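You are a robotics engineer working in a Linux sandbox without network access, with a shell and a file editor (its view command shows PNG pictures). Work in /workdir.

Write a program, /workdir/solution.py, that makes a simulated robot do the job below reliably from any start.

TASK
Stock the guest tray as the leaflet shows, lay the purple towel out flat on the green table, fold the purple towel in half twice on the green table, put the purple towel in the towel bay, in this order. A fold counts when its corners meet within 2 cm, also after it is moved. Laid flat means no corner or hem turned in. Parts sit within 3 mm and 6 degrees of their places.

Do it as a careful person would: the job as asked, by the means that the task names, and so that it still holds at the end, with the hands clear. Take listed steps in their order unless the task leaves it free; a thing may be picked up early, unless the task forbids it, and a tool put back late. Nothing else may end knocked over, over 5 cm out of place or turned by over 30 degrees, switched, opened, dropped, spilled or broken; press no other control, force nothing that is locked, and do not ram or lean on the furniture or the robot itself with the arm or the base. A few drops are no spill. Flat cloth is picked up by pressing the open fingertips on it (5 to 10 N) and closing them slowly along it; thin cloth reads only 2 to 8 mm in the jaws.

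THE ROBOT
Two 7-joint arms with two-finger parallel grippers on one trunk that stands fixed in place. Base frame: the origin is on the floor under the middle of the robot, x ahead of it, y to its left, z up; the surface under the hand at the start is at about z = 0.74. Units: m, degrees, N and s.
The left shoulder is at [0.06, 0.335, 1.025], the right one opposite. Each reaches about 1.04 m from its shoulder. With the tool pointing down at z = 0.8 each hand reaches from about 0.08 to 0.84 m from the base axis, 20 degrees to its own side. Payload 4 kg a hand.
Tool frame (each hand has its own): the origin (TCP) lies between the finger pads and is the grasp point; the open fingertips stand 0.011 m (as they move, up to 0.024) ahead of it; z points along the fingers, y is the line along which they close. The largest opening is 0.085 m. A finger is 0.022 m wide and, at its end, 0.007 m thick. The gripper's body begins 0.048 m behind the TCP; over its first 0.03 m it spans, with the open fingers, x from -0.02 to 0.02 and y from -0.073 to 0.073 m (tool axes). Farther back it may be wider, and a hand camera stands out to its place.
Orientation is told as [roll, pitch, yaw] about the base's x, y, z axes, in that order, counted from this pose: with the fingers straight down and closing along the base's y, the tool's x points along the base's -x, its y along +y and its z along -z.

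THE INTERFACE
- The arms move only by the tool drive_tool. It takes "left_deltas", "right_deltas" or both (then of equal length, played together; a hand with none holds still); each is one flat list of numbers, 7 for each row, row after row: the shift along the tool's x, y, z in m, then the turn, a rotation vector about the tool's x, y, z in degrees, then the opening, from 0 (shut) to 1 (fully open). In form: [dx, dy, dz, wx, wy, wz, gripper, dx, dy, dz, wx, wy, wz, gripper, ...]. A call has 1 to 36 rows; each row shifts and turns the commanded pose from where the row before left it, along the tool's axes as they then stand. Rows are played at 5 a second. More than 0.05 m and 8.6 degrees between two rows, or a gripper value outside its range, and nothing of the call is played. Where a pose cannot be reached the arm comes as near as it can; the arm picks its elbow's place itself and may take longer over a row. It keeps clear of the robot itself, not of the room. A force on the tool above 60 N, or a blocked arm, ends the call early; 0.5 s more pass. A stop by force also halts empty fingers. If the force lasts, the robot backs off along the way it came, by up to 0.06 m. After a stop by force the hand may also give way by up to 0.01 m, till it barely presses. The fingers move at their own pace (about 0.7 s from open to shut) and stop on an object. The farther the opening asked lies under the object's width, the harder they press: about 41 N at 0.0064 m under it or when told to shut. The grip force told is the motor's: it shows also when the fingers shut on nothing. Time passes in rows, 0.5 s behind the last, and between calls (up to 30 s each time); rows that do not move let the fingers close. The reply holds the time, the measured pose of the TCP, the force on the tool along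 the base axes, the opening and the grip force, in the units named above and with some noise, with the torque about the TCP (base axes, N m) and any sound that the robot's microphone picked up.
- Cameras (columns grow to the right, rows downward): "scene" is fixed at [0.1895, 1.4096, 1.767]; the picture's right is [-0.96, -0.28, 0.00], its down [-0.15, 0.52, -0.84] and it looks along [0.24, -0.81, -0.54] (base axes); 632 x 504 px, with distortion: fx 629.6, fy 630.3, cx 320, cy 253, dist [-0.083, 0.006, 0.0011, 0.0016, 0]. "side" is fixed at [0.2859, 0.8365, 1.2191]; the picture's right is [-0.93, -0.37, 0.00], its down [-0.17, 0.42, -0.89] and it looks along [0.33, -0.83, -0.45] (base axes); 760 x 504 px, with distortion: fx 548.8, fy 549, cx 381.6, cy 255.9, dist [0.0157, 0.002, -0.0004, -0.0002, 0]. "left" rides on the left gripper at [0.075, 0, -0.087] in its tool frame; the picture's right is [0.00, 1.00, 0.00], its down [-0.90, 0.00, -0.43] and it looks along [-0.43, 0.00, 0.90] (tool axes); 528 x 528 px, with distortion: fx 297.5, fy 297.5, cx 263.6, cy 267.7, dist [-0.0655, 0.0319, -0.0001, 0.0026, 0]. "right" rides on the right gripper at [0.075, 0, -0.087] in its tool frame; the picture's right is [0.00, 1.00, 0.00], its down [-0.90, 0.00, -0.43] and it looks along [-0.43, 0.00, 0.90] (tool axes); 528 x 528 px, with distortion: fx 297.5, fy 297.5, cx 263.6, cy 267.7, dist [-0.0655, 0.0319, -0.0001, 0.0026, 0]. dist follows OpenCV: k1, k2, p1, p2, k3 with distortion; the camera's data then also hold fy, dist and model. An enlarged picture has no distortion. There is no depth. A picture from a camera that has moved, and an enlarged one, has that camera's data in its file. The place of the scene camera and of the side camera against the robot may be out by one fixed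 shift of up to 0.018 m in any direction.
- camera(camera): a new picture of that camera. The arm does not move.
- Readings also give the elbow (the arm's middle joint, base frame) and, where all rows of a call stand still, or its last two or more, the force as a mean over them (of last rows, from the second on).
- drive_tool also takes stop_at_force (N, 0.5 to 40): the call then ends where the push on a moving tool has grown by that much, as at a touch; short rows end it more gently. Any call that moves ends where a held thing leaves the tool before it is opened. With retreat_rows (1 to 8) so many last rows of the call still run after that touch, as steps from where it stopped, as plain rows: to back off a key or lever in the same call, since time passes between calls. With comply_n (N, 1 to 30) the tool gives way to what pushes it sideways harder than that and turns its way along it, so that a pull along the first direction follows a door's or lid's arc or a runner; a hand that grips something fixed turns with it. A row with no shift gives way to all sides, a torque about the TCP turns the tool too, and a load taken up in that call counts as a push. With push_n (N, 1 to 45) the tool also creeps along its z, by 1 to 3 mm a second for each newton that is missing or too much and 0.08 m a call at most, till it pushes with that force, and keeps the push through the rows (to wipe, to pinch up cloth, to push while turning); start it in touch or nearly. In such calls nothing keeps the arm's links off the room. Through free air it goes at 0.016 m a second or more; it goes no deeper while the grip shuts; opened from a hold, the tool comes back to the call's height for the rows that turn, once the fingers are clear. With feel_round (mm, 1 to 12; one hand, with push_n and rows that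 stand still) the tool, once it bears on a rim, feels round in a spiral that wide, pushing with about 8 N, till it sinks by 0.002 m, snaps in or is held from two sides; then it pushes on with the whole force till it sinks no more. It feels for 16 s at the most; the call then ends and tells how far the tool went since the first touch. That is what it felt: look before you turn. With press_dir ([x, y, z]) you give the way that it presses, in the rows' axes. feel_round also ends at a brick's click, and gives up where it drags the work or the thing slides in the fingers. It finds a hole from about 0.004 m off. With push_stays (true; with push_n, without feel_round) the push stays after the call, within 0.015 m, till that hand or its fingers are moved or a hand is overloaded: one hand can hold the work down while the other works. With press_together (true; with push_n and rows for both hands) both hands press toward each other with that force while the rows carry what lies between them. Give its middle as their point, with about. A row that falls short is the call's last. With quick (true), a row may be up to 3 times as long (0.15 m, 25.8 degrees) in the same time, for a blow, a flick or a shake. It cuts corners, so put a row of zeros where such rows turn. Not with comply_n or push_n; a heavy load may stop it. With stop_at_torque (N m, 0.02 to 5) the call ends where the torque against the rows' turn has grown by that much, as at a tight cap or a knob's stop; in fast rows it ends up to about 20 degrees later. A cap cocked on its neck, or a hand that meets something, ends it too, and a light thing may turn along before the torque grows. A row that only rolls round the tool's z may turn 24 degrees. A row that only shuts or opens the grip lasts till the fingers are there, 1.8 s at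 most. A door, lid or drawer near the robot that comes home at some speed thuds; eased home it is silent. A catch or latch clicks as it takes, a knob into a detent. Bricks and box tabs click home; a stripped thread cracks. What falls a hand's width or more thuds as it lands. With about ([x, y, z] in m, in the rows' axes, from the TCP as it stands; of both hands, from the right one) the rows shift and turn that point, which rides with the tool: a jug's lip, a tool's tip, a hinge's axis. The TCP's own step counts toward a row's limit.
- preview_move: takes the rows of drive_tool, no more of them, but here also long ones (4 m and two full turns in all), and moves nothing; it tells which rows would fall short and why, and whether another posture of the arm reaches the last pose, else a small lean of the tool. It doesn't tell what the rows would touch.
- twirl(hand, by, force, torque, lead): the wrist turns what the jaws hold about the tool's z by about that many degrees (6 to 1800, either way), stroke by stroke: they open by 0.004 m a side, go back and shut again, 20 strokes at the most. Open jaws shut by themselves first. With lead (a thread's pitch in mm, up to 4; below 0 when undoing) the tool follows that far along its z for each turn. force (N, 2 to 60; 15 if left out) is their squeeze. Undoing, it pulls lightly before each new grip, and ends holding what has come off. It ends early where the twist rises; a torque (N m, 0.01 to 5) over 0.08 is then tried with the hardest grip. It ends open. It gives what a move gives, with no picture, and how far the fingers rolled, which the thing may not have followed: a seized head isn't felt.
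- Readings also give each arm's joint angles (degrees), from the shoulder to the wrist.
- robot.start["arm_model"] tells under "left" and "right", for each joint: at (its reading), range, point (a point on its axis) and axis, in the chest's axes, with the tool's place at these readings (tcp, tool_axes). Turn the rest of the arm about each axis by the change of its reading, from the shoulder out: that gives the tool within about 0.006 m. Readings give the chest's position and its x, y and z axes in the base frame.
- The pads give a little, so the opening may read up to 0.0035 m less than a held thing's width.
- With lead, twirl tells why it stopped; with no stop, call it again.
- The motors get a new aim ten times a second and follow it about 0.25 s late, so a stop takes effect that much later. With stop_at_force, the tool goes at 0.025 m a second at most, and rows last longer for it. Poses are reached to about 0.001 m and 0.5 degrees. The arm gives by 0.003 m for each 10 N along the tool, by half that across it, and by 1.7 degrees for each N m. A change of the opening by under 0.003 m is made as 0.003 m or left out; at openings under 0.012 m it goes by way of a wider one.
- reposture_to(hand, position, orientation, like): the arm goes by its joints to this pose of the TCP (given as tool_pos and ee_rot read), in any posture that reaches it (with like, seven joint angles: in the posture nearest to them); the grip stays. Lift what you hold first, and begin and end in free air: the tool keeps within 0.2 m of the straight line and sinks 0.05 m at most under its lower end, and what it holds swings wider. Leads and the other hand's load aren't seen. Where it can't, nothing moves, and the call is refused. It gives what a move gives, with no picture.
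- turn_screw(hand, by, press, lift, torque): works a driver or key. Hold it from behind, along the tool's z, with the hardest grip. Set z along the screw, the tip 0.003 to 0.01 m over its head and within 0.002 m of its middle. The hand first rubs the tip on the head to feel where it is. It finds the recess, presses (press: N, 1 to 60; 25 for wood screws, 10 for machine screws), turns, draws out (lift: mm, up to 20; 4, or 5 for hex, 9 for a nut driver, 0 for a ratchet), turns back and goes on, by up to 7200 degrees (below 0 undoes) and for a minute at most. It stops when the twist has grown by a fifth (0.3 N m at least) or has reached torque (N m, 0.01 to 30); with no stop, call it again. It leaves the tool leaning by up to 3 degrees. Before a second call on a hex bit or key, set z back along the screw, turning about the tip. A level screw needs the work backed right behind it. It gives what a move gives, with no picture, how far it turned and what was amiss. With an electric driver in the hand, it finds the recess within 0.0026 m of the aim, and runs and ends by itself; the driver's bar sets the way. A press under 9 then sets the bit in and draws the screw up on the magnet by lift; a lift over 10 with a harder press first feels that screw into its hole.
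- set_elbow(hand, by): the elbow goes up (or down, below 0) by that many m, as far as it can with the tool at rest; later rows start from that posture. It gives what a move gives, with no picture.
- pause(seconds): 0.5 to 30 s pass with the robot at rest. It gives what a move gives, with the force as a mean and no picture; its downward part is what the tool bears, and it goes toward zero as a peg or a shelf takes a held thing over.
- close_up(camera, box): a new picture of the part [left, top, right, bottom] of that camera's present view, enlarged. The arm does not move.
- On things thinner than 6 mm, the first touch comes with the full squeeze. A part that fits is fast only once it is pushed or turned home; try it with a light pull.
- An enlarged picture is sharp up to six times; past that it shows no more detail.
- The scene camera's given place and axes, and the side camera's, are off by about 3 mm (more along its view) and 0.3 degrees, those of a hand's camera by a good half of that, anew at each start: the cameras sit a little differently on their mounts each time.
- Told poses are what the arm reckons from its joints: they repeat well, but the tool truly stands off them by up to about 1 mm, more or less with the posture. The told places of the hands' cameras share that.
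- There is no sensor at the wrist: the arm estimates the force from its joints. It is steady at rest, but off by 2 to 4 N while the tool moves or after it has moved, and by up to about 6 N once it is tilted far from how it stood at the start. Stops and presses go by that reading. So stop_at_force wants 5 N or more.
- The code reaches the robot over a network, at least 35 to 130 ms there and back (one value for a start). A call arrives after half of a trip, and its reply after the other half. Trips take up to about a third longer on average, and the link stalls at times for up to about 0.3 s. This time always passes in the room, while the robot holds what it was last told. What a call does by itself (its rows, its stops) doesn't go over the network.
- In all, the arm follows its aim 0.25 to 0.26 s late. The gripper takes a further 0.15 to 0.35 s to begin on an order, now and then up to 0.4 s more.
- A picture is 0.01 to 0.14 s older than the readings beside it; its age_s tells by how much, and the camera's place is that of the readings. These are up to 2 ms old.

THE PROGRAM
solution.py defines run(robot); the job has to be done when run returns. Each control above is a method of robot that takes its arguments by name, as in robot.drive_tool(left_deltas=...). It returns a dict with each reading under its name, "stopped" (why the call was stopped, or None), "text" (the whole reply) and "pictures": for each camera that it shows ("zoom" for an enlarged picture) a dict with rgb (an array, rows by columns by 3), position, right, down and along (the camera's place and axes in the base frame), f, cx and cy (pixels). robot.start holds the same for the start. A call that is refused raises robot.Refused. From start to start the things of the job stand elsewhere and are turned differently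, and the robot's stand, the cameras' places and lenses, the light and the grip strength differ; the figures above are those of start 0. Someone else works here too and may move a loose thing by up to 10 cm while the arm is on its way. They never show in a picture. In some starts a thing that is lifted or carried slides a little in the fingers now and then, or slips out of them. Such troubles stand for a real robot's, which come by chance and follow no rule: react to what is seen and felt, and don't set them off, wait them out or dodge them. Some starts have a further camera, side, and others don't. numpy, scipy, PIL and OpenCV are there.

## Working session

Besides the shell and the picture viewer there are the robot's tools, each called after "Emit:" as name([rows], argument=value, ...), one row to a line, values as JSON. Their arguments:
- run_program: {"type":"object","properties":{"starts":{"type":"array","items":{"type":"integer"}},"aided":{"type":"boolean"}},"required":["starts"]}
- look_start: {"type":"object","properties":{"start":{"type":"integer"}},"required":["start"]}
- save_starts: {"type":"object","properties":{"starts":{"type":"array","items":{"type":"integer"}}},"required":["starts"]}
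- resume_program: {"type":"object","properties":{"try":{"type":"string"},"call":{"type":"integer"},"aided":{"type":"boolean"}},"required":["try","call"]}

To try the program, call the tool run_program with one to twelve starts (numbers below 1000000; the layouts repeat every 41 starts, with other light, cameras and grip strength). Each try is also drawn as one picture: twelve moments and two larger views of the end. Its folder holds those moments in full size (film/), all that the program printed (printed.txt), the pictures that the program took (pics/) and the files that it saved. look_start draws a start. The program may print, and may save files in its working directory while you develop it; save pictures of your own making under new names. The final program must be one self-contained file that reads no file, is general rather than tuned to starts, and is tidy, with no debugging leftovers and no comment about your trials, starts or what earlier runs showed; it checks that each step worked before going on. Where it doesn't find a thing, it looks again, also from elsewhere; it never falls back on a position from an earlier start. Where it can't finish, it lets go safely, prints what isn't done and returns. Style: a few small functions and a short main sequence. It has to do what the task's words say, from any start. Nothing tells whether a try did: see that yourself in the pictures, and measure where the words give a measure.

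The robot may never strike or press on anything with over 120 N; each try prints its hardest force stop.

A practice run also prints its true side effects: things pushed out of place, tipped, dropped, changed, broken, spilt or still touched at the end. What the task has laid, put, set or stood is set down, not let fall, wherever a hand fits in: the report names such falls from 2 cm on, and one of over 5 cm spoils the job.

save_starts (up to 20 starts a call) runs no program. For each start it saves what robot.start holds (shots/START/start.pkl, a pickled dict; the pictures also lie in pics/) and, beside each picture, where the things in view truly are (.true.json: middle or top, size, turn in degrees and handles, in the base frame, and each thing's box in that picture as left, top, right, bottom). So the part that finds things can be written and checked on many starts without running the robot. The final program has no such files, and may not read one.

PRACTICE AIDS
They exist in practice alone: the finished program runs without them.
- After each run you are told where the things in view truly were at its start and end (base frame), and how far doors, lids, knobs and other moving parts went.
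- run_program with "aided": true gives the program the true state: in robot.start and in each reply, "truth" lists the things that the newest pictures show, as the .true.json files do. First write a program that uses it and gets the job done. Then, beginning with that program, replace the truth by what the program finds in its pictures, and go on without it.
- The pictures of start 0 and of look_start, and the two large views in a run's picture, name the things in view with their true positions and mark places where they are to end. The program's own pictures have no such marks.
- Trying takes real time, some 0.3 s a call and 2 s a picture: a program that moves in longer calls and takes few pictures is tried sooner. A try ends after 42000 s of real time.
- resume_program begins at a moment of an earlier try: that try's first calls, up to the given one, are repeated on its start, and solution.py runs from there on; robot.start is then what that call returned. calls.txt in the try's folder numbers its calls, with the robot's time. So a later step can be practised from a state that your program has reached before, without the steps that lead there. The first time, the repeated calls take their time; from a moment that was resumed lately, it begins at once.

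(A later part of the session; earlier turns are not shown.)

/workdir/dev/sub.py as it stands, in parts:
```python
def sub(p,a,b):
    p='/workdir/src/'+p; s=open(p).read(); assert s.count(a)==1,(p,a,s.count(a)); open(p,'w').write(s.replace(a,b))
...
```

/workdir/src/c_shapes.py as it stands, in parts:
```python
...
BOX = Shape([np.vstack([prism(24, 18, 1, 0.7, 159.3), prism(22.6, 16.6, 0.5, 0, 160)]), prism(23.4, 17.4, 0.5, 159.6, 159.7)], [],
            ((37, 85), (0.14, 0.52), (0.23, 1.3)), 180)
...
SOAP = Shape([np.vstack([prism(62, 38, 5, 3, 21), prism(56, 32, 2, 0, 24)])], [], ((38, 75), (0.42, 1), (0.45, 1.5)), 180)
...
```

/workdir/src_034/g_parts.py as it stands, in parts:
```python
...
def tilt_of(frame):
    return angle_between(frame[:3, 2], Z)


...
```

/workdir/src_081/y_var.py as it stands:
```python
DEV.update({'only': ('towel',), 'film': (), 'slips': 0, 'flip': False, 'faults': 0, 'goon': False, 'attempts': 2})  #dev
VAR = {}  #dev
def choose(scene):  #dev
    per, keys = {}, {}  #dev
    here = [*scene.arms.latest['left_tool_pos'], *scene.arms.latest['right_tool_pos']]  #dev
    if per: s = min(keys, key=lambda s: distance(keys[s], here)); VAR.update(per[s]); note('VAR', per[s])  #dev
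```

```bash
cd /workdir && cat src/g_parts.py
```

```text
# ---------------------------------------------------------------- stocking the tray

NUDGES = 0.0007 * np.array([(0, 0, 0), (0, 0, 0), (1, 0, 0), (0, 1, 0), (-1, 0, 0), (0, -1, 0),
                            (1, -1, 0), (-1, 1, 0), (1, 1, 0), (-1, -1, 0)])
CORNER_FIRST = [(-3, 4, 12), (-3, -2, 12), (3, -2.5, 12), (3, -5, 11), (2, -8, 6), (0, -11, 0)]  # outward, up (mm), lean


def tidied(part, frame):
    """A fitted pose made exact where the part plainly stands level. A round part keeps its spin, or is given one."""
    rotation = frame[:3, :3]
    if not part.shape.symmetry and 45 < tilt_of(frame) < 160:
        rotation = turn(Z, heading(rotation[:, 2])) @ turn(Y, tilt_of(frame))
    elif not part.shape.symmetry:
        rotation = turn(swing(part.frame[:3, 2], rotation[:, 2])) @ part.frame[:3, :3]
    if tilt_of(frame) < 3:
        rotation = turn(swing(rotation[:, 2], Z)) @ rotation
    return pose(place(frame, part.shape.middle), rotation) @ pose(-part.shape.middle)


def hollowness(shape, frame, view):
    """Above zero if the view shows a rim where the shape has one, below if it shows a closed face there."""
    points, normals, on_rim = outline(shape, frame, view)
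    seen = on_rim & view.sees(points)
    return nearest_edges(view, view.project(points[seen]), normals[seen], seen[seen], 2)[1].mean() - 0.23 if seen.any() else 0


def either_way_up(scene, part, view):
    """The fit of the part near where it was, end for end if that matches better."""
    shape, fits = part.shape.bare(), []
    ends = (0,) if part.shape in (BOX, SOAP) else (0, 180)
    for guess, end in zip(rocked(shape, part.frame, np.outer(ends, part.frame[:3, 1])), ends):
        yawed = rocked(shape, guess, np.outer((0, -12, 12, -24, 24) if tilt_of(part.frame) > 45 else (0,), Z))
        score, frame = match(shape, yawed, [view], 0.012, LOOSE, [other.middle for other in scene.others(part)])
        fits.append((score + hollowness(shape, frame, view) - 0.03 * bool(end), score, frame))
    note('close', part.name, [np.round(f[:2], 2).tolist() for f in fits], show(max(fits, key=by_score)[2]))  #dev
    return max(fits, key=by_score)[1:]


def floor_under(scene, part, point):
    """The height of what the part stands on there: its seat, the board or the table."""
    seat = scene.seat(part)[:3, 3]
    if part.deep and np.linalg.norm(flat(point - seat)) < 0.012:
        return seat[2]
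    return TABLE + (BOARD.size[2] if scene.board.covers(point) else 0)


def close_look(scene, hand, part, tool, opening):
    """Hover at a pose and fit the part from there. One that rests level on a floor is fitted as just that."""
    park(scene, hand.other)
    travel(scene, hand, tool, min(opening, JAWS)).arrive()
    view, shape = scene.look(hand), part.shape.bare()
    score, frame = either_way_up(scene, part, view)
    middle = place(frame, shape.middle)
    floor = floor_under(scene, part, middle)
    rolls = (0, 90) if shape.symmetry and lies(frame) else (0,)
    levels = [resting(shape, levelled(frame[:3, :3] @ turn(Z, roll)), middle, floor) for roll in rolls]
    level_score, level = match(shape, levels, [view], 0.008, (5, 5, 0.1, 0.1, 0.1, 10))
    note('  level', round(level_score, 2), show(level), truly(scene, part, level))  #dev
    if level_score > score - 0.06:
        score, frame = level_score, level
    keep(view, part.name + '_close', [(part.shape, frame)])  #dev
    if score < (SURE if shape.label else 0.5):
        raise part.missed(f'the {part.name} is no longer where it was')
    part.frame = by_print(part.shape, tidied(part, frame), [view])
    return view


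def find_label(scene, hand, part):
    """Look at a standing bottle from one side after another; tells whether its label has been seen."""
    misfit = np.zeros(360)
    for _ in range(4):
        planner = Planner(scene, part)
        tools = [part.frame @ grip for grip, width in grips(part, 0)
                 if np.isfinite(planner.cost(hand, part.frame @ grip, width, PICK_ROOM))]
        if not tools:
            break
        tool = min(tools, key=lambda tool: abs(angle_between(tool[:3, 0], -part.frame[:3, 1]) - 35))
        view = close_look(scene, hand, part, backed(tool), part.shape.size[0] + PICK_ROOM)
        if tilt_of(part.frame) > 1:
            break
        misfit += label_fit(part.shape, pose(part.frame[:3, 3]), view)[0]
        part.frame = pose(part.frame[:3, 3], turn(Z, misfit.argmin()))
        note('label', show(part.frame), truly(scene, part, part.frame))  #dev
        if label_aspect(part.frame, view) < 80:
            return True
    return False


def squeeze(hand, part, width):
    """Close on a part no harder than it takes: a toothbrush box would be crushed by jaws that shut."""
    hand.grip(width - (0.0045 if part.shape is BOX else 0.0028))
    if hand.reading('grip_force') < 9:
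        hand.grip(hand.opening - 0.0032)
    if abs(hand.reading('width') - width) > 0.004 or not hand.holds():
        raise Trouble(f'the fingers missed the {part.name}')


def pick(scene, part, plan, replan):
    """Hover over the part, look again, take hold of it and queue the lift."""
    hand = plan.hand
    for _ in range(3):
        hover = backed(part.frame @ plan.grip)
        expected = part.frame
        close_look(scene, hand, part, hover, plan.width + PICK_ROOM)
        if angle_between(expected[:3, 2], part.frame[:3, 2]) > 45:
            raise Trouble(f'the {part.name} lies the other way round')
        if np.isinf(Planner(scene, part).cost(hand, part.frame @ plan.grip, plan.width, PICK_ROOM)):
            plan = replan()
        if plan is None or plan.hand is not hand:
            raise Trouble(f'the {part.name} lies otherwise than it seemed')
        error = inverse(hover) @ backed(part.frame @ plan.grip)
        if np.linalg.norm(error[:3, 3]) < 0.03 and np.linalg.norm(rotvec(error[:3, :3])) < 25:
            break
    grasp = part.frame @ plan.grip
    hand.go(backed(grasp, BACK_OFF - 0.015), min(plan.width + PICK_ROOM, JAWS), 0.015).play()
    if hand.go(grasp, stride=0.005).play(stop_at_force=10):
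        raise Trouble(f'the fingers met something over the {part.name}')
    squeeze(hand.go(grasp), part, plan.width)
    note('grip', part.name, plan.width, hand.reading('width'), hand.reading('grip_force'), rel(hand.measured(), grasp, grasp[:3, :3]), hand.reading('joint angles'))  #dev
    error = inverse(hand.aim) @ grasp  # the jaws make up for the rest of the arm's error
    hand.load, hand.held = part, pose(error[:3, 3] * (1, 0, 1), turn(Y, rotvec(error[:3, :3])[1])) @ inverse(plan.grip)
    part.seated, part.fell_at, part.missed_at = False, None, ()
    DEV['fresh'] = True  #dev
    hand.shift(0.024 * (part.frame[:3, 2] if tilt_of(part.frame) < 20 else Z), stride=0.012)
    return plan


def look_in_hand(hand, view, doubt=0.08):
    """Find how the held part sits in the jaws: as before, unless it has slid beyond doubt. Tells whether it was found."""
    tool, shape = hand.aim, hand.load.shape.bare()
    axes, expected = tool[:3, :3], tool @ hand.held
    score, frame = match(shape, [expected], [view], 0.002, (2, 0.6, 0.05, 0.4, 0.4, 0.3), axes=axes)
    end_on = hand.load.shape is BOX and np.linalg.norm(flat(place(inverse(expected), view.position))) < 0.018
    angles = [0] if end_on else range(-15, 16, 3)  # seen end on, a box does not show its tilt
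    slid = [moved(tool @ pose(rotation=turn(Y, angle)) @ hand.held, -Z * drop)
            for angle in angles for drop in np.arange(0, 0.013, 0.002)]
    slid_score, slid_frame = match(shape, slid, [view], 0.003, (2, 0.6, 2, 0.5, 3, 0.5), axes=axes)
    note('in hand', hand.load.name, round(score, 2), rel(frame, expected, axes), '| slid', round(slid_score, 2), rel(slid_frame, expected, axes))  #dev
    note('   exp', truly(None, hand.load, expected), 'fit', truly(None, hand.load, frame)[9:27], 'slid', truly(None, hand.load, slid_frame)[9:27])  #dev
    if slid_score > score + doubt * (1 + angle_between(slid_frame[:3, 2], frame[:3, 2]) / 10):
        note('SLID')  #dev
        score, frame = slid_score, slid_frame
    if score > 0.35:
        spin = shape.label and label_spin(shape, frame, [view]) or 0
        hand.held = inverse(tool) @ frame @ pose(rotation=turn(Z, spin))
    hand.load.frame = tool @ hand.held
    return score > 0.35


def lower(hand, goal, force=7, beyond=0.008):
    """Go down until the held part bears on something; tells how far above the goal it ended."""
    hand.go(moved(goal, -beyond * Z), stride=0.002).play(stop_at_force=force)
    return ((hand.aim - goal) @ hand.held)[2, 3]


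def release(hand):
    """Open the jaws a little and queue the way back."""
    hand.load.frame = hand.aim @ hand.held
    hand.load = None
    hand.grip(hand.reading('width') + PUT_ROOM)
    hand.go(backed(hand.aim), stride=0.022)


def set_down(scene, hand, goal):
    """Carry the held part to a pose on the table and leave it there."""
    part = hand.load
    travel(scene, hand, moved(goal @ inverse(hand.held), 0.022 * Z)).arrive()
    view = scene.look(hand)
    keep(view, part.name + '_relay', [(part.shape, hand.aim @ hand.held)])  #dev
    look_in_hand(hand, view)
    tool = goal @ inverse(hand.held)
    hand.go(moved(tool, 0.008 * Z), stride=0.007).play()
    above = lower(hand, tool, beyond=tool[2, 3] - TABLE)
    note('set down', round(above * 1000, 1), hand.reading('force'))  #dev
    if above > 0.01:
        raise Trouble(f'something is in the way of the {part.name}')
    release(hand)
    part.frame = settled(part.shape, goal)


def put_aside(scene, hand):
    """Set the held part down on a free spot of the table, upright if the grip allows it."""
    part, grip = hand.load, inverse(hand.held)
    planner = Planner(scene, part)
    for tip, spot in itertools.product([np.eye(3), levelled((hand.aim @ hand.held)[:3, :3])], relay_spots(scene, part)):
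        goals = [resting(part.shape, turn(Z, yaw) @ tip, spot, TABLE) for yaw in range(0, 360, 15)]
        costs = [planner.cost(hand, goal @ grip, hand.reading('width'), PUT_ROOM)
                 + abs(hand.unwound(goal @ grip) - hand.yaw) / 400 for goal in goals]
        if np.isfinite(min(costs)):
            return set_down(scene, hand.shift(0.025 * Z, stride=0.012), goals[np.argmin(costs)])


def sight_tray(scene, view, spot):
    """Fit the tray anew, so that a spot on its top (mm) is just where this view shows it."""
    rest = view.without(part for part in scene.parts if part.seated or part is scene.arms.right.load)
    score, frame = match(TRAY, [scene.tray.frame], [rest], 0.01, (5, 5, 0.5, 0.1, 0.1, 2))
    note('tray', round(score, 2), show(frame), 'moved', mm(10 * (frame - scene.tray.frame)[:2, 3]))  #dev
    if score < 0.36 + 20 * distance(frame[:3, 3], scene.tray.frame[:3, 3]):
        raise Trouble('the tray is no longer where it was')
    spot = np.array([*spot, TRAY_TOP]) / 1000
    seen = view.on_level(view.project(place(frame, spot)), TABLE + spot[2])
    scene.tray.frame = pose(seen, turn(Z, heading(frame[:3, 0]))) @ pose(-spot)


def sight_seat(scene, hand, doubt=0.08):
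    """Fit the held part and the tray in one picture, so that they share the camera's errors."""
    view = scene.look(hand)
    found = look_in_hand(hand, view, doubt)
    keep(view, hand.load.name + '_seat', [(hand.load.shape, hand.load.frame), (TRAY, scene.tray.frame)])  #dev
    if not found:
        raise Trouble(f'the {hand.load.name} has shifted in the fingers')
    sight_tray(scene, view, hand.load.seat[:2])


def corner_first(scene, hand, home, attempt):
    """Lean a box over its slot, and queue the rest: a corner dips in, slides into the slot's corner, and the box is righted.

    The depth of the dip is felt for. Tells how much higher than expected it was found.
    """
    part, planner = hand.load, Planner(scene, hand.load)
    ways = []
    for side in (X + Y, X - Y, Y - X, -X - Y):
        corner, mouth = side * part.shape.size / 2, home @ hand.held @ pose(Z * part.depth)
        boxes = [mouth @ pose(corner + (side * out + Z * up) / 1000, turn(np.cross(Z, side), lean)) @ pose(-corner)
                 for out, up, lean in CORNER_FIRST]
        way = [box @ inverse(hand.held) for box in boxes]
        ways.append((planner.cost(hand, way[2], hand.reading('width'), 0), way))
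    ways = [way for cost, way in sorted(ways, key=by_score) if np.isfinite(cost)]
    note('   corners', len(ways))  #dev
    if not ways:
        hand.go(moved(home, Z * (part.depth + 0.003)), stride=0.012).play()
        return 0
    first, *rest = ways[attempt % len(ways)]
    hand.go(first, stride=0.012).play()
    error = lower(hand, rest[0], 5) + 0.001
    note('   felt', round(error * 1000, 1), hand.reading('force'))  #dev
    for tool in rest:
        hand.go(moved(tool, Z * error), stride=0.01)
    return error


def seat(scene, hand, spin):
    """Lower the held part into its seat in small steps; where it catches on the rim, look and try again."""
    part = hand.load

    def over(height, nudge=(0, 0, 0)):
        foot = moved(scene.seat(part) @ spin, Z * (part.depth + height) + flat(hand.aim[:3, :3] @ nudge))
        return foot @ inverse(hand.held)

    planned = over(-part.depth)
    travel(scene, hand, over(0.018)).arrive()
    sight_seat(scene, hand)
    for attempt, nudge in enumerate(NUDGES[:5] if part.shape is BOX else NUDGES):
        home = over(-part.depth)
        turned = np.linalg.norm(rotvec((inverse(planned) @ home)[:3, :3])) > 4
        if turned and np.isinf(Planner(scene, part).cost(hand, home, hand.reading('width'), PUT_ROOM)):
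            raise Trouble(f'the {part.name} has turned in the fingers')
        hand.go(over(0.008), stride=0.006).play()
        sight_seat(scene, hand, 0.03 if attempt and part.shape is BOX else 0.08)
        home = over(-part.depth, nudge)
        if part.shape is BOX and VAR.get('boxerr'): e = VAR['boxerr'][part.seat[0] > 50]; home = moved(home, Z * e); note('INJECT height', e)  #dev
        if part.shape is BOX:
            home = moved(home, Z * corner_first(scene, hand, home, attempt))
        else:
            for height in (0.005, 0.003):
                hand.go(over(height, nudge)).play()
            hand.go(over(0.0015, nudge))
        if fault(part): lower(hand.go(over(0.0015, np.array([0.003, 0, 0]) * DEV['rng'].choice((1, -1)))), over(-part.depth), 9); return release(hand)  #dev
        above = lower(hand, home)
        note('lowered', part.name, round(above * 1000, 1), rel(hand.aim @ hand.held, home @ hand.held, hand.aim[:3, :3]), hand.reading('force'), hand.reading('joint angles'))  #dev
        if 0.0015 < above < 0.7 * part.depth and part.deep:
            above = lower(hand, home, 11)
            note('  again', round(above * 1000, 1))  #dev
        if above < -0.0065:
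            raise Trouble(f'there is nothing under the {part.name}')
        if above < (0.45 * part.depth if part.deep else 0.0014):
            return release(hand)
        if above > 0.7 * part.depth and part.shape is not BOX:
            hand.held = inverse(hand.aim) @ moved(hand.aim @ hand.held, Z * (part.depth - above))
        hand.shift(Z * max(0.004, part.depth - above), stride=0.004)
    raise Trouble(f'the {part.name} would not go into its seat')


def check_seated(scene, hand, part):
    """Look from two places whether the part is in its seat, and not perched on the rim or cocked."""
    views, sideways = [scene.look(hand)], hand.aim[:3, 1]
    toward_shoulder = np.sign(sideways @ (hand.shoulder - hand.aim[:3, 3]))
    with suppress(Trouble):
        travel(scene, hand, within_reach(hand, moved(hand.aim, 0.07 * toward_shoulder * sideways + 0.04 * Z))).play()
    views.append(scene.look(hand))
    home = pose(scene.seat(part)[:3, 3], levelled(part.frame[:3, :3]))
    shape, cocked = part.shape.bare(above=part.depth * part.deep), 1 if part.deep else 4
    score, frame = match(shape, [home], views, 0.003, (2, 2, 0.5, 0.5, 0.5, 3))
    perched = [moved(home, Z * part.depth * share) for share in ((0, 1) if part.deep else (0, 0.5, 1))]
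    rival = match(shape, perched, views, 0.005, (3, 3, 2, cocked, cocked, 3))
    note('check seated/free', round(score, 2), round(rival[0], 2))  #dev
    if rival[0] > score + (0.06 if part.deep else 0.025):
        score, frame = rival
    off = place(frame, shape.middle) - place(home, shape.middle)
    DEV['blind'] = False  #dev
    frame = by_print(part.shape, frame, views)
    if part.shape is BOX and VAR.get('upend') == part.seat[0] and not DEV.get('upended'): frame = frame @ pose(0.16 * Z, turn(Y, 180)); DEV['upended'] = DEV['blind'] = True; note('INJECT upend')  #dev
    note('check', part.name, round(score, 2), mm(off * 10), round(tilt_of(frame), 1), truly(scene, part, frame))  #dev
    for k, view in enumerate(views): keep(view, part.name + '_check%d' % k, [(part.shape, home)])  #dev
    part.seated = (score > LIKELY and tilt_of(frame) < 4.5 and np.linalg.norm(flat(off)) < 0.004 and off[2] < 0.4 * part.depth
                   and not (shape.label and label_belies(shape, pose(frame[:3, 3], scene.seat(part)[:3, :3]), views)))
    part.frame = home if part.seated else frame
    if not part.seated:
        raise Trouble(f'the {part.name} does not sit in its place')


def relay_plan(scene, part):
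    planner = Planner(scene, part)
    return planner.to_relay() or (planner.to_turn_over() if tilt_of(part.frame) > 45 else None)


def relay(scene, part):
    """Stand a part where the right hand can take it on from, or lay it so that it can be stood up, or clear a neighbour away."""
    near = [other for other in scene.others(part) if not other.seated and distance(other.middle, part.middle) < 0.12]
    for each in [part] + sorted(near, key=lambda other: distance(other.middle, part.middle)):
        if plan := relay_plan(scene, each):
            note('relay', each.name, plan.hand.name, round(plan.cost, 2), show(plan.goal), 'grip', show(plan.grip))  #dev
            plan = pick(scene, each, plan, lambda: relay_plan(scene, each))
            return set_down(scene, plan.hand, plan.goal)
    raise part.missed(f'neither hand can get at the {part.name}')


def seating_plan(scene, part):
    """How the right hand can take the part to its seat from where it stands, if it can."""
    part.frame = tidied(part, part.frame)
    if tilt_of(part.frame) > 1 or part.shape.label and not find_label(scene, scene.arms.right, part):
        return None
    return Planner(scene, part).to_seat(part.frame)


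def stock(scene, part):
    """Bring one part to its seat: by way of a relay spot, unless the right hand can take it as it stands."""
    for thing in (scene.tray, part):
        if thing.lost:
            raise Trouble(f'the {thing.name} is not to be seen')
    for _ in range(5):
        if plan := seating_plan(scene, part):
            break
        relay(scene, part)
    else:
        raise Trouble(f'the {part.name} could not be stood up')
    note('seat', part.name, round(plan.cost, 2), 'grip', show(plan.grip))  #dev
    plan = pick(scene, part, plan, lambda: Planner(scene, part).to_seat(part.frame))
    seat(scene, plan.hand, pose(rotation=scene.seat(part)[:3, :3].T @ plan.goal[:3, :3]))
    plan.hand.play()
    check_seated(scene, plan.hand, part)
```

```bash
cd /workdir && cat src/e_scene.py src/z_main.py; cat dev/mkvar.py; cat src/y_var.py src/y_trial.py; cat build.sh
```

```text
# ---------------------------------------------------------------- the scene

@dataclass(eq=False)
class Thing:
    name: str
    shape: Shape
    frame: np.ndarray = None  # where it was last seen
    lost: bool = True

    @property
    def middle(self):
        return place(self.frame, self.shape.middle)

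    def covers(self, points):
        """Whether points lie within its footprint."""
        if self.frame is None:
            return np.zeros(points.shape[:-1], bool)
        return (abs(place(inverse(self.frame), points)) < self.shape.size / 2)[..., :2].all(-1)


@dataclass(eq=False)
class Part(Thing):
    seat: tuple = None  # where it belongs, in the tray's frame (mm)
    rim: float = TRAY_TOP  # the height at which it enters its seat (mm)
    pinch: float = 0  # how high above its foot the fingertips end (mm)
    width: float = None  # what the jaws close on, if it is round (mm)
    seated: bool = False
    fell_at: np.ndarray = None  # where it slipped out of the fingers
    missed_at: tuple = ()  # where it seemed to be, but was not to be had

    @property
    def depth(self):
        """How far it goes into its seat."""
        return (self.rim - self.seat[2]) / 1000

    @property
    def deep(self):
        """Whether its seat holds it upright; in a shallow one it can lie cocked."""
        return self.depth > 0.01

    def missed(self, why):
        """Note that it is not to be had where it seemed to be."""
        self.lost, self.missed_at = True, (*self.missed_at, self.middle)
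        return Trouble(why)


def parts_in_order():
    """The leaflet's steps."""
    return [Part('cup', CUP, seat=(*CUP_HOLE, 14), pinch=52, width=56),
            Part('lid', LID, seat=(*CUP_HOLE, 83), rim=89, pinch=15.5, width=15),
            *[Part('toothbrush box', BOX, seat=(*slot, 5), pinch=126) for slot in BOX_SLOTS],
            Part('soap dish', DISH, seat=(*DISH_RECESS, 21), pinch=9),
            Part('soap', SOAP, seat=(*DISH_RECESS, 24), rim=39, pinch=16),
            Part('shampoo', BLUE_BOTTLE, seat=(*BOTTLE_HOLES[0], 5), pinch=50, width=30),
            Part('body wash', PINK_BOTTLE, seat=(*BOTTLE_HOLES[1], 5), pinch=50, width=30)]


def attitudes(shape):
    """(odds, rotations, height of the floor) for the ways in which a part may stand, lie or lean, likeliest first."""
    ways = [(1, [np.eye(3)]), (0.9, shape.sides), (0.75, [turn(X, 180)])]
    ways += [(0.75, [turn(axis, tilt) for axis in ((Y, X) if shape.symmetry else (Y,))]) for tilt in (35, 60, 120)]
    floors = [(1, 0.005), (0.95, 0.025), (0.85, 0.015)]
    return sorted([(odds * less, tips, floor) for odds, tips in ways for less, floor in floors], key=by_score, reverse=True)


LOOKOUTS = [((0.41, 0.14), (0.41, -0.2)), ((0.61, 0.28), (0.63, -0.36)), ((0.45, 0.38), (0.48, -0.52))]
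PARKING = {'left': (0.45, 0.38), 'right': (0.48, -0.52)}
TOUR_SHIFTS = [(0, 0), (0, -0.03), (0.02, -0.08), (-0.03, 0.07)]
LEVEL = (20, 20, 1, 0.2, 0.2, 5)
LOOSE = (10, 10, 4, 8, 8, 15)


class Scene:
    """What the hand cameras have shown of the table and the things on it."""

    def __init__(self, arms):
        self.arms = arms
        self.tray, self.board, self.leaflet = Thing('tray', TRAY), Thing('board', BOARD), Thing('leaflet', LEAFLET)
        self.parts = parts_in_order()
        self.holders = []
        self.mounts, self.balances = {}, {}
        self.table = self.bare = self.towel = np.zeros(GRID.shape[:2], bool)
        self.tours, self.hem = 0, None

    def shoot(self, hand):
        picture = self.arms.call('camera', camera=hand.name)['pictures'][hand.name]
        hand.resume()
        return picture, hand.aim, min(hand.reading('width'), JAWS)

    def look(self, hand):
        return View(*self.shoot(hand), self.mounts[hand], self.balances[hand])

    def lookout(self, hand, spot, height=1.1):
        """A pose from which the hand's camera looks out over the table."""
        point = np.array([*spot, height])
        return tool_pose(point, heading(point - hand.shoulder) + 30 * hand.side)

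    def tour(self):
        """Pictures from all lookouts, taken from somewhat other places on each tour."""
        shift = TOUR_SHIFTS[self.tours % len(TOUR_SHIFTS)]
        self.tours += 1
        shots = {hand: [] for hand in self.arms.hands}
        for spots in LOOKOUTS:
            for hand, spot in sorted(zip(self.arms.hands, spots), key=lambda pair: pair[0].side * pair[0].aim[1, 3]):
                travel(self, hand, self.lookout(hand, np.add(spot, shift)), JAWS).play()
            for hand in self.arms.hands:
                shots[hand].append(self.shoot(hand))
        return shots

    def settle_in(self):
        """Take a known posture, calibrate both cameras and find everything."""
        for hand, spot in zip(self.arms.hands, LOOKOUTS[0]):
            hand.reposture(self.lookout(hand, spot))
        shots = self.tour()
        for hand, taken in shots.items():
            self.mounts[hand] = camera_mount(taken)
            table = np.median([View(*shot, self.mounts[hand]).table_colour() for shot in taken], axis=0)
            self.balances[hand] = np.array([0.6, 0.75, 0.66]) / table
        self.survey(shots)
        self.holders = [Thing('holder', HOLDER, part.frame) for part in self.parts if part.shape is BOX and not part.lost]

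    def survey(self, shots):
        """Find everything in the pictures of a tour."""
        views = [View(*shot, self.mounts[hand], self.balances[hand]) for hand in shots for shot in shots[hand]]
        self.map_table(views)
        for thing in (self.tray, self.board):
            self.update(thing, views)
        if self.leaflet.lost:
            self.find_leaflet(views)
        for part in sorted(self.parts, key=lambda part: part.lost):
            if part.seated:
                part.frame = pose(self.seat(part)[:3, 3], part.frame[:3, :3])
            else:
                self.update(part, views)

    def seat(self, part):
        return self.tray.frame @ pose(np.array(part.seat) / 1000)

    @property
    def bay(self):
        return self.tray.frame @ pose(np.array([*BAY, 5]) / 1000)

    def map_table(self, views):
        """Renew, where these views show it, the maps of the table top, its bare parts and the towel."""
        seen = np.any([view.sees(GRID) for view in views], axis=0)
        green = overhead(views, [view.coloured(TABLE_COLOUR) for view in views], GRID) > 0.3
        purple = overhead(views, [view.coloured(TOWEL_COLOUR) for view in views], GRID + 0.01 * Z) > 0.4
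        if not self.table.any():
            hull = cv2.convexHull(cv2.findNonZero(np.uint8(largest(green))))
            self.table = cv2.fillConvexPoly(np.uint8(self.table), hull, 1) > 0
        self.bare = np.where(seen, green, self.bare) & self.table
        self.towel = largest(np.where(seen, purple, self.towel) & self.table)

    def find_leaflet(self, views):
        """Its foot is a line of its width, facing the robot, behind which the map of the table turns white."""
        white = overhead(views, [view.coloured(LEAFLET.colour) for view in views], GRID)
        foot = (np.outer(np.linspace(-0.5, 0.5, 43), X) - Y / 2) * LEAFLET.size
        middles, best = GRID[::2, ::2][(self.table & (GRID[..., 0] > 0.55))[::2, ::2]], (0, None)
        for yaw in range(-130, -49, 2):
            behind, before = (on_grid(white, middles[:, None] + (foot + Y * by) @ turn(Z, yaw).T) for by in (0.009, -0.009))
            step = (behind - before).mean(1)
            best = max(best, (step.max(), pose(middles[step.argmax()], turn(Z, yaw))), key=by_score)
        note('leaflet', round(best[0], 2), best[1] is not None and show(best[1]))  #dev
        if best[0] > LIKELY:
            self.leaflet.frame, self.leaflet.lost = match(LEAFLET, [best[1]], views, 0.008, LEVEL)[1], False

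    def others(self, part):
        """The parts that this one must not be taken for."""
        return [other for other in self.parts
                if other is not part and not other.lost and {other.shape, part.shape} != {DISH, SOAP}]

    def sightings(self, thing, views):
        """Matches for the tray or the board: first where it was, then farther off."""
        shape = thing.shape
        if thing.frame is None:
            yield max(search(shape, views, self.table, np.eye(3), TABLE, LEVEL, 3), key=by_score, default=(0, None))
        else:
            views = [view.without(part for part in self.parts if part.seated) for view in views]
            yield match(shape, [thing.frame], views, 0.01, LEVEL)
            yield match(shape, rocked(shape, thing.frame, np.outer(range(-45, 46, 5), Z)), views, 0.13, LEVEL)

    def whereabouts(self, part):
        """For each cell of the table, how readily the part is believed to be there (0 to 1)."""
        odds = ndimage.binary_dilation(self.table, iterations=3) & ~self.leaflet.covers(GRID)
        odds = odds & (np.minimum(*(away_from(hand.shoulder) for hand in self.arms.hands)) < 0.88)
        if part.fell_at is not None:
            odds = odds * (0.75 + 0.25 / (1 + (away_from(part.fell_at) / 0.22) ** 4))
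        for spot in part.missed_at:
            odds = odds * np.where(away_from(spot) < 0.03, 0.88, 1)
        return np.float32(odds)

    def find_part(self, part, views):
        """The best match for a part. Its score favours the place where the part was, and the likelier attitudes."""
        shape, others, zone = part.shape, self.others(part), self.whereabouts(part)
        shun = [other.middle for other in others]

        def weighed(score, frame):
            return frame is not None and score * on_grid(zone, place(frame, shape.middle)[None])[0], frame

        best = 0, None
        if not part.lost:
            score, frame = match(shape.lit(part.frame), [part.frame], views, 0.012, LOOSE, shun)
            best = score * (1.25 if score > 0.55 else 1), frame
        if shape is LID and part.fell_at is not None:
            score, frame = match(shape, [self.seat(part) @ pose(Z * rise) for rise in (0, 0.005)], views, 0.015, LOOSE)
            best = max(best, weighed(0.9 * score * (score > 0.62), frame), key=by_score)
        views = [view.without(others) for view in views]
        for odds, tips, floor in attitudes(shape):
            if best[0] < min(SURE, 0.82 * odds):
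                found = zip(*(search(shape, views, zone ** 4, tip, TABLE + floor, LOOSE, 8, shun) for tip in tips))
                score, frame = best_of(max((weighed(*each) for each in rivals), key=by_score) for rivals in found)
                best = max(best, (odds * score, frame), key=by_score)
        return best

    def update(self, thing, views):
        """Find a thing in these views. One that is out of their sight stays as it was known."""
        if thing.frame is not None and not thing.lost:
            points = place(thing.frame, thing.shape.points)
            if max(view.sees(points).mean() for view in views) < 0.7:
                return
        score, frame = self.find_part(thing, views) if isinstance(thing, Part) else best_of(self.sightings(thing, views))
        note('update', thing.name, round(score, 2), frame is not None and show(frame))  #dev
        thing.lost = score < LIKELY
        if not thing.lost:
            thing.frame = by_print(thing.shape, frame, views) if lies(frame) else frame


def largest(mask):
    labels, count = ndimage.label(ndimage.binary_opening(mask))
    return labels == 1 + np.argmax(np.bincount(labels.ravel(), minlength=2)[1:])


# ---------------------------------------------------------------- the job

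def free_hand(scene, hand):
    """Set down whatever the hand holds, and draw the open jaws back."""
    with suppress(Trouble):
        hand.resume()
        hand.arrive()
    for _ in range(2):
        if hand.holds() and isinstance(hand.load, Part):
            with suppress(Trouble):
                put_aside(scene, hand)
                hand.play()
    if hand.holds():
        hand.shift(Z * (TABLE - hand.aim[2, 3]), stride=0.004).play(stop_at_force=6)
    if hand.load:
        hand.load.frame, hand.load.lost, hand.load.fell_at = None, True, hand.aim[:3, 3]
        hand.load = None
    if hand.aim[2, 3] < 1:
        hand.grip(max(hand.reading('width') + PUT_ROOM, 0.025))
        hand.go(within_reach(hand, backed(hand.aim, 0.05)), stride=0.02).play()


def free_hands(scene):
    """Empty both hands and park them. Each gets a second turn, since one may be in the other's way."""
    for action, hand in itertools.product((free_hand, park, park), scene.arms.hands):
        with suppress(Trouble):
            action(scene, hand)


def persist(scene, attempts, step, *arguments):
    """Do a step; after trouble, free the hands, look at everything afresh and try again."""
    for attempt in range(attempts):
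        try:
            if attempt:
                free_hands(scene)
                scene.survey(scene.tour())
                dump(scene)  #dev
            return step(scene, *arguments)
        except (Trouble, ValueError) as trouble:
            note('Trouble:', repr(trouble) if isinstance(trouble, Trouble) else traceback.format_exc())  #dev
            print(f'Trouble: {trouble}')
    raise Trouble('too many attempts')


def run(robot):
    scene = Scene(Arms(robot))
    watch(scene)  #dev
    steps = [(f'seat the {part.name}', 12, stock, part) for part in scene.parts]
    steps += [('lay the towel flat and fold it', 4, fold_toward), ('fold the towel again', 4, fold_across),
              ('put the towel in the bay', 4, stow)]
    if DEV['only']: steps = [step for step in steps if any(word in step[0] for word in DEV['only'])]  #dev
    steps = [(step[0], min(step[1], DEV['attempts']), *step[2:]) for step in steps]  #dev
    try:
        scene.settle_in()
        dump(scene)  #dev
        while steps:
            persist(scene, *steps[0][1:])
            steps.pop(0)
    except (Trouble, ValueError) as trouble:
        print(f'Stopped ({trouble}). Not done: ' + '; '.join(step[0] for step in steps))
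    free_hands(scene)
    note('end')  #dev
# mkvar.py 'DEV args' 'base dict' start:'dict args' ...  -> src/y_var.py, then builds
import sys,pickle,os
def mk(dev,base,per):
    keys={s:[round(float(v),4) for v in (lambda d:[*d['left_tool_pos'],*d['right_tool_pos']])(pickle.load(open(f'/workdir/shots/{s}/start.pkl','rb')))] for s in per}
    open('/workdir/src/y_var.py','w').write(f'''DEV.update({dev!r})  #dev
VAR = {base!r}  #dev
def choose(scene):  #dev
    per, keys = {per!r}, {keys!r}  #dev
    here = [*scene.arms.latest['left_tool_pos'], *scene.arms.latest['right_tool_pos']]  #dev
    if per: s = min(keys, key=lambda s: distance(keys[s], here)); VAR.update(per[s]); note('VAR', per[s])  #dev
''')
    os.system('/workdir/build.sh')
TOWEL=dict(only=('towel',), film=(), slips=0, flip=False, faults=0, goon=False, attempts=2)
BASE=dict(inset=0.06,more=0.007,back=0.001,height=0.02,tilt=0,offset=0.01,bite=0.078,shut=0,open=0.06,lead=0.002,skews=(0.018,-0.003))
DEV.update({'only': None, 'film': (), 'slips': 0, 'flip': False, 'faults': 0, 'goon': False, 'attempts': 12})  #dev
VAR = {}  #dev
def choose(scene):  #dev
    per, keys = {}, {}  #dev
    here = [*scene.arms.latest['left_tool_pos'], *scene.arms.latest['right_tool_pos']]  #dev
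    if per: s = min(keys, key=lambda s: distance(keys[s], here)); VAR.update(per[s]); note('VAR', per[s])  #dev
def true_corners():  #dev
    return mm([t for t in DEV.get('truth') or [] if t['name'] == 'purple towel' and 'own_corners' in t][0]['own_corners'])  #dev
def trial(scene):  #dev
    plan = VAR.pop('plan')  #dev
    for name in plan:  #dev
        V = dict(VAR, **VAR['kinds'][name])  #dev
        outline = look_at_towel(scene, 4); before = true_corners()  #dev
        if not outline.measures(SIDE / 2, SIDE / 2, 0.07): return  #dev
        right = unit(np.mean(outline.ends(RIGHT), axis=0) - np.mean(outline.ends(LEFT), axis=0))  #dev
        outward = unit(np.mean(outline.ends(NEAR), axis=0) - np.mean(outline.ends(FAR), axis=0))  #dev
        edge = outline.edge(outline.middle + V['offset'] * right, outward); obstacles = Obstacles(scene)  #dev
        pinch = max([Pinch(hand, edge, outward, sense, V['bite'], 4) for sense in (1, -1) for hand in [scene.arms.left]], key=lambda p: ease(obstacles, p, [p.start, p.closing(0)]))  #dev
        hand = pinch.hand; park(scene, hand.other)  #dev
        take(scene, [pinch]); pinched = true_corners(); width = hand.reading('width')  #dev
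        if V.get('film'): DEV['film'] = True; tnote('p%s' % name); DEV['film'] = ()  #dev
        tips = pinch.edge - pinch.outward * pinch.flap  #dev
        for tool in laying(pinch, outline, tips, outward, STRAIGHT)[0][::-1]: hand.go(tool, stride=0.018)  #dev
        hand.shift(0.04 * Z); hand.play()  #dev
        goal = tips - outward * 0.003  #dev
        way = laying(pinch, outline, goal, outward, V['ending'])[0]  #dev
        hand.go(way[0]).play()  #dev
        for i, tool in enumerate(way[1:]):  #dev
            hand.go(tool, stride=0.015)  #dev
            if V.get('film') and i in (0, 1, 3): hand.play(); DEV['film'] = True; tnote('s%d%s' % (i, name)); DEV['film'] = ()  #dev
        hand.play(); laid = true_corners()  #dev
        let_packet_go(scene, pinch, outward)  #dev
        note('REP', repr((name, np.round(right[:2], 3).tolist(), before, pinched, laid, true_corners(), round(width, 4))), '#', mm(goal), mm(tips))  #dev
    look_at_towel(scene, 4)  #dev
    if VAR.get('stop'): raise Trouble('trial over')  #dev
#!/bin/bash
# dev build: all sources; "./build.sh final" strips the dev lines and files
cd /workdir
if [ "$1" = final ]; then cat $(ls src/*.py | grep -v '/y_') | grep -v '#dev$' > solution.py; else cat src/*.py > solution.py; fi
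python3 -c "import solution" && wc -l solution.py
```

```bash
cd /workdir/dev && python3 - <<'E'
from sub import *
sub('g_parts.py', """    ends = (0,) if part.shape in (BOX, SOAP) else (0, 180)
""", """    ends = (0,) if part.shape in (BOX, SOAP) else (0, 180)
    doubt = 0.12 if part.fell_at is None and tilt_of(part.frame) < 45 else 0.03
""")
sub('g_parts.py', "- 0.03 * bool(end), score, frame))", "- doubt * bool(end), score, frame))")
E
python3 -c "from mkvar import *; mk(dict(TOWEL, only=None, attempts=12), {}, {})"; sed -n 28,39p ../src/g_parts.py
```

```text
2175 solution.py
def either_way_up(scene, part, view):
    """The fit of the part near where it was, end for end if that matches better."""
    shape, fits = part.shape.bare(), []
    ends = (0,) if part.shape in (BOX, SOAP) else (0, 180)
    doubt = 0.12 if part.fell_at is None and tilt_of(part.frame) < 45 else 0.03
    for guess, end in zip(rocked(shape, part.frame, np.outer(ends, part.frame[:3, 1])), ends):
        yawed = rocked(shape, guess, np.outer((0, -12, 12, -24, 24) if tilt_of(part.frame) > 45 else (0,), Z))
        score, frame = match(shape, yawed, [view], 0.012, LOOSE, [other.middle for other in scene.others(part)])
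        fits.append((score + hollowness(shape, frame, view) - doubt * bool(end), score, frame))
    note('close', part.name, [np.round(f[:2], 2).tolist() for f in fits], show(max(fits, key=by_score)[2]))  #dev
    return max(fits, key=by_score)[1:]
```

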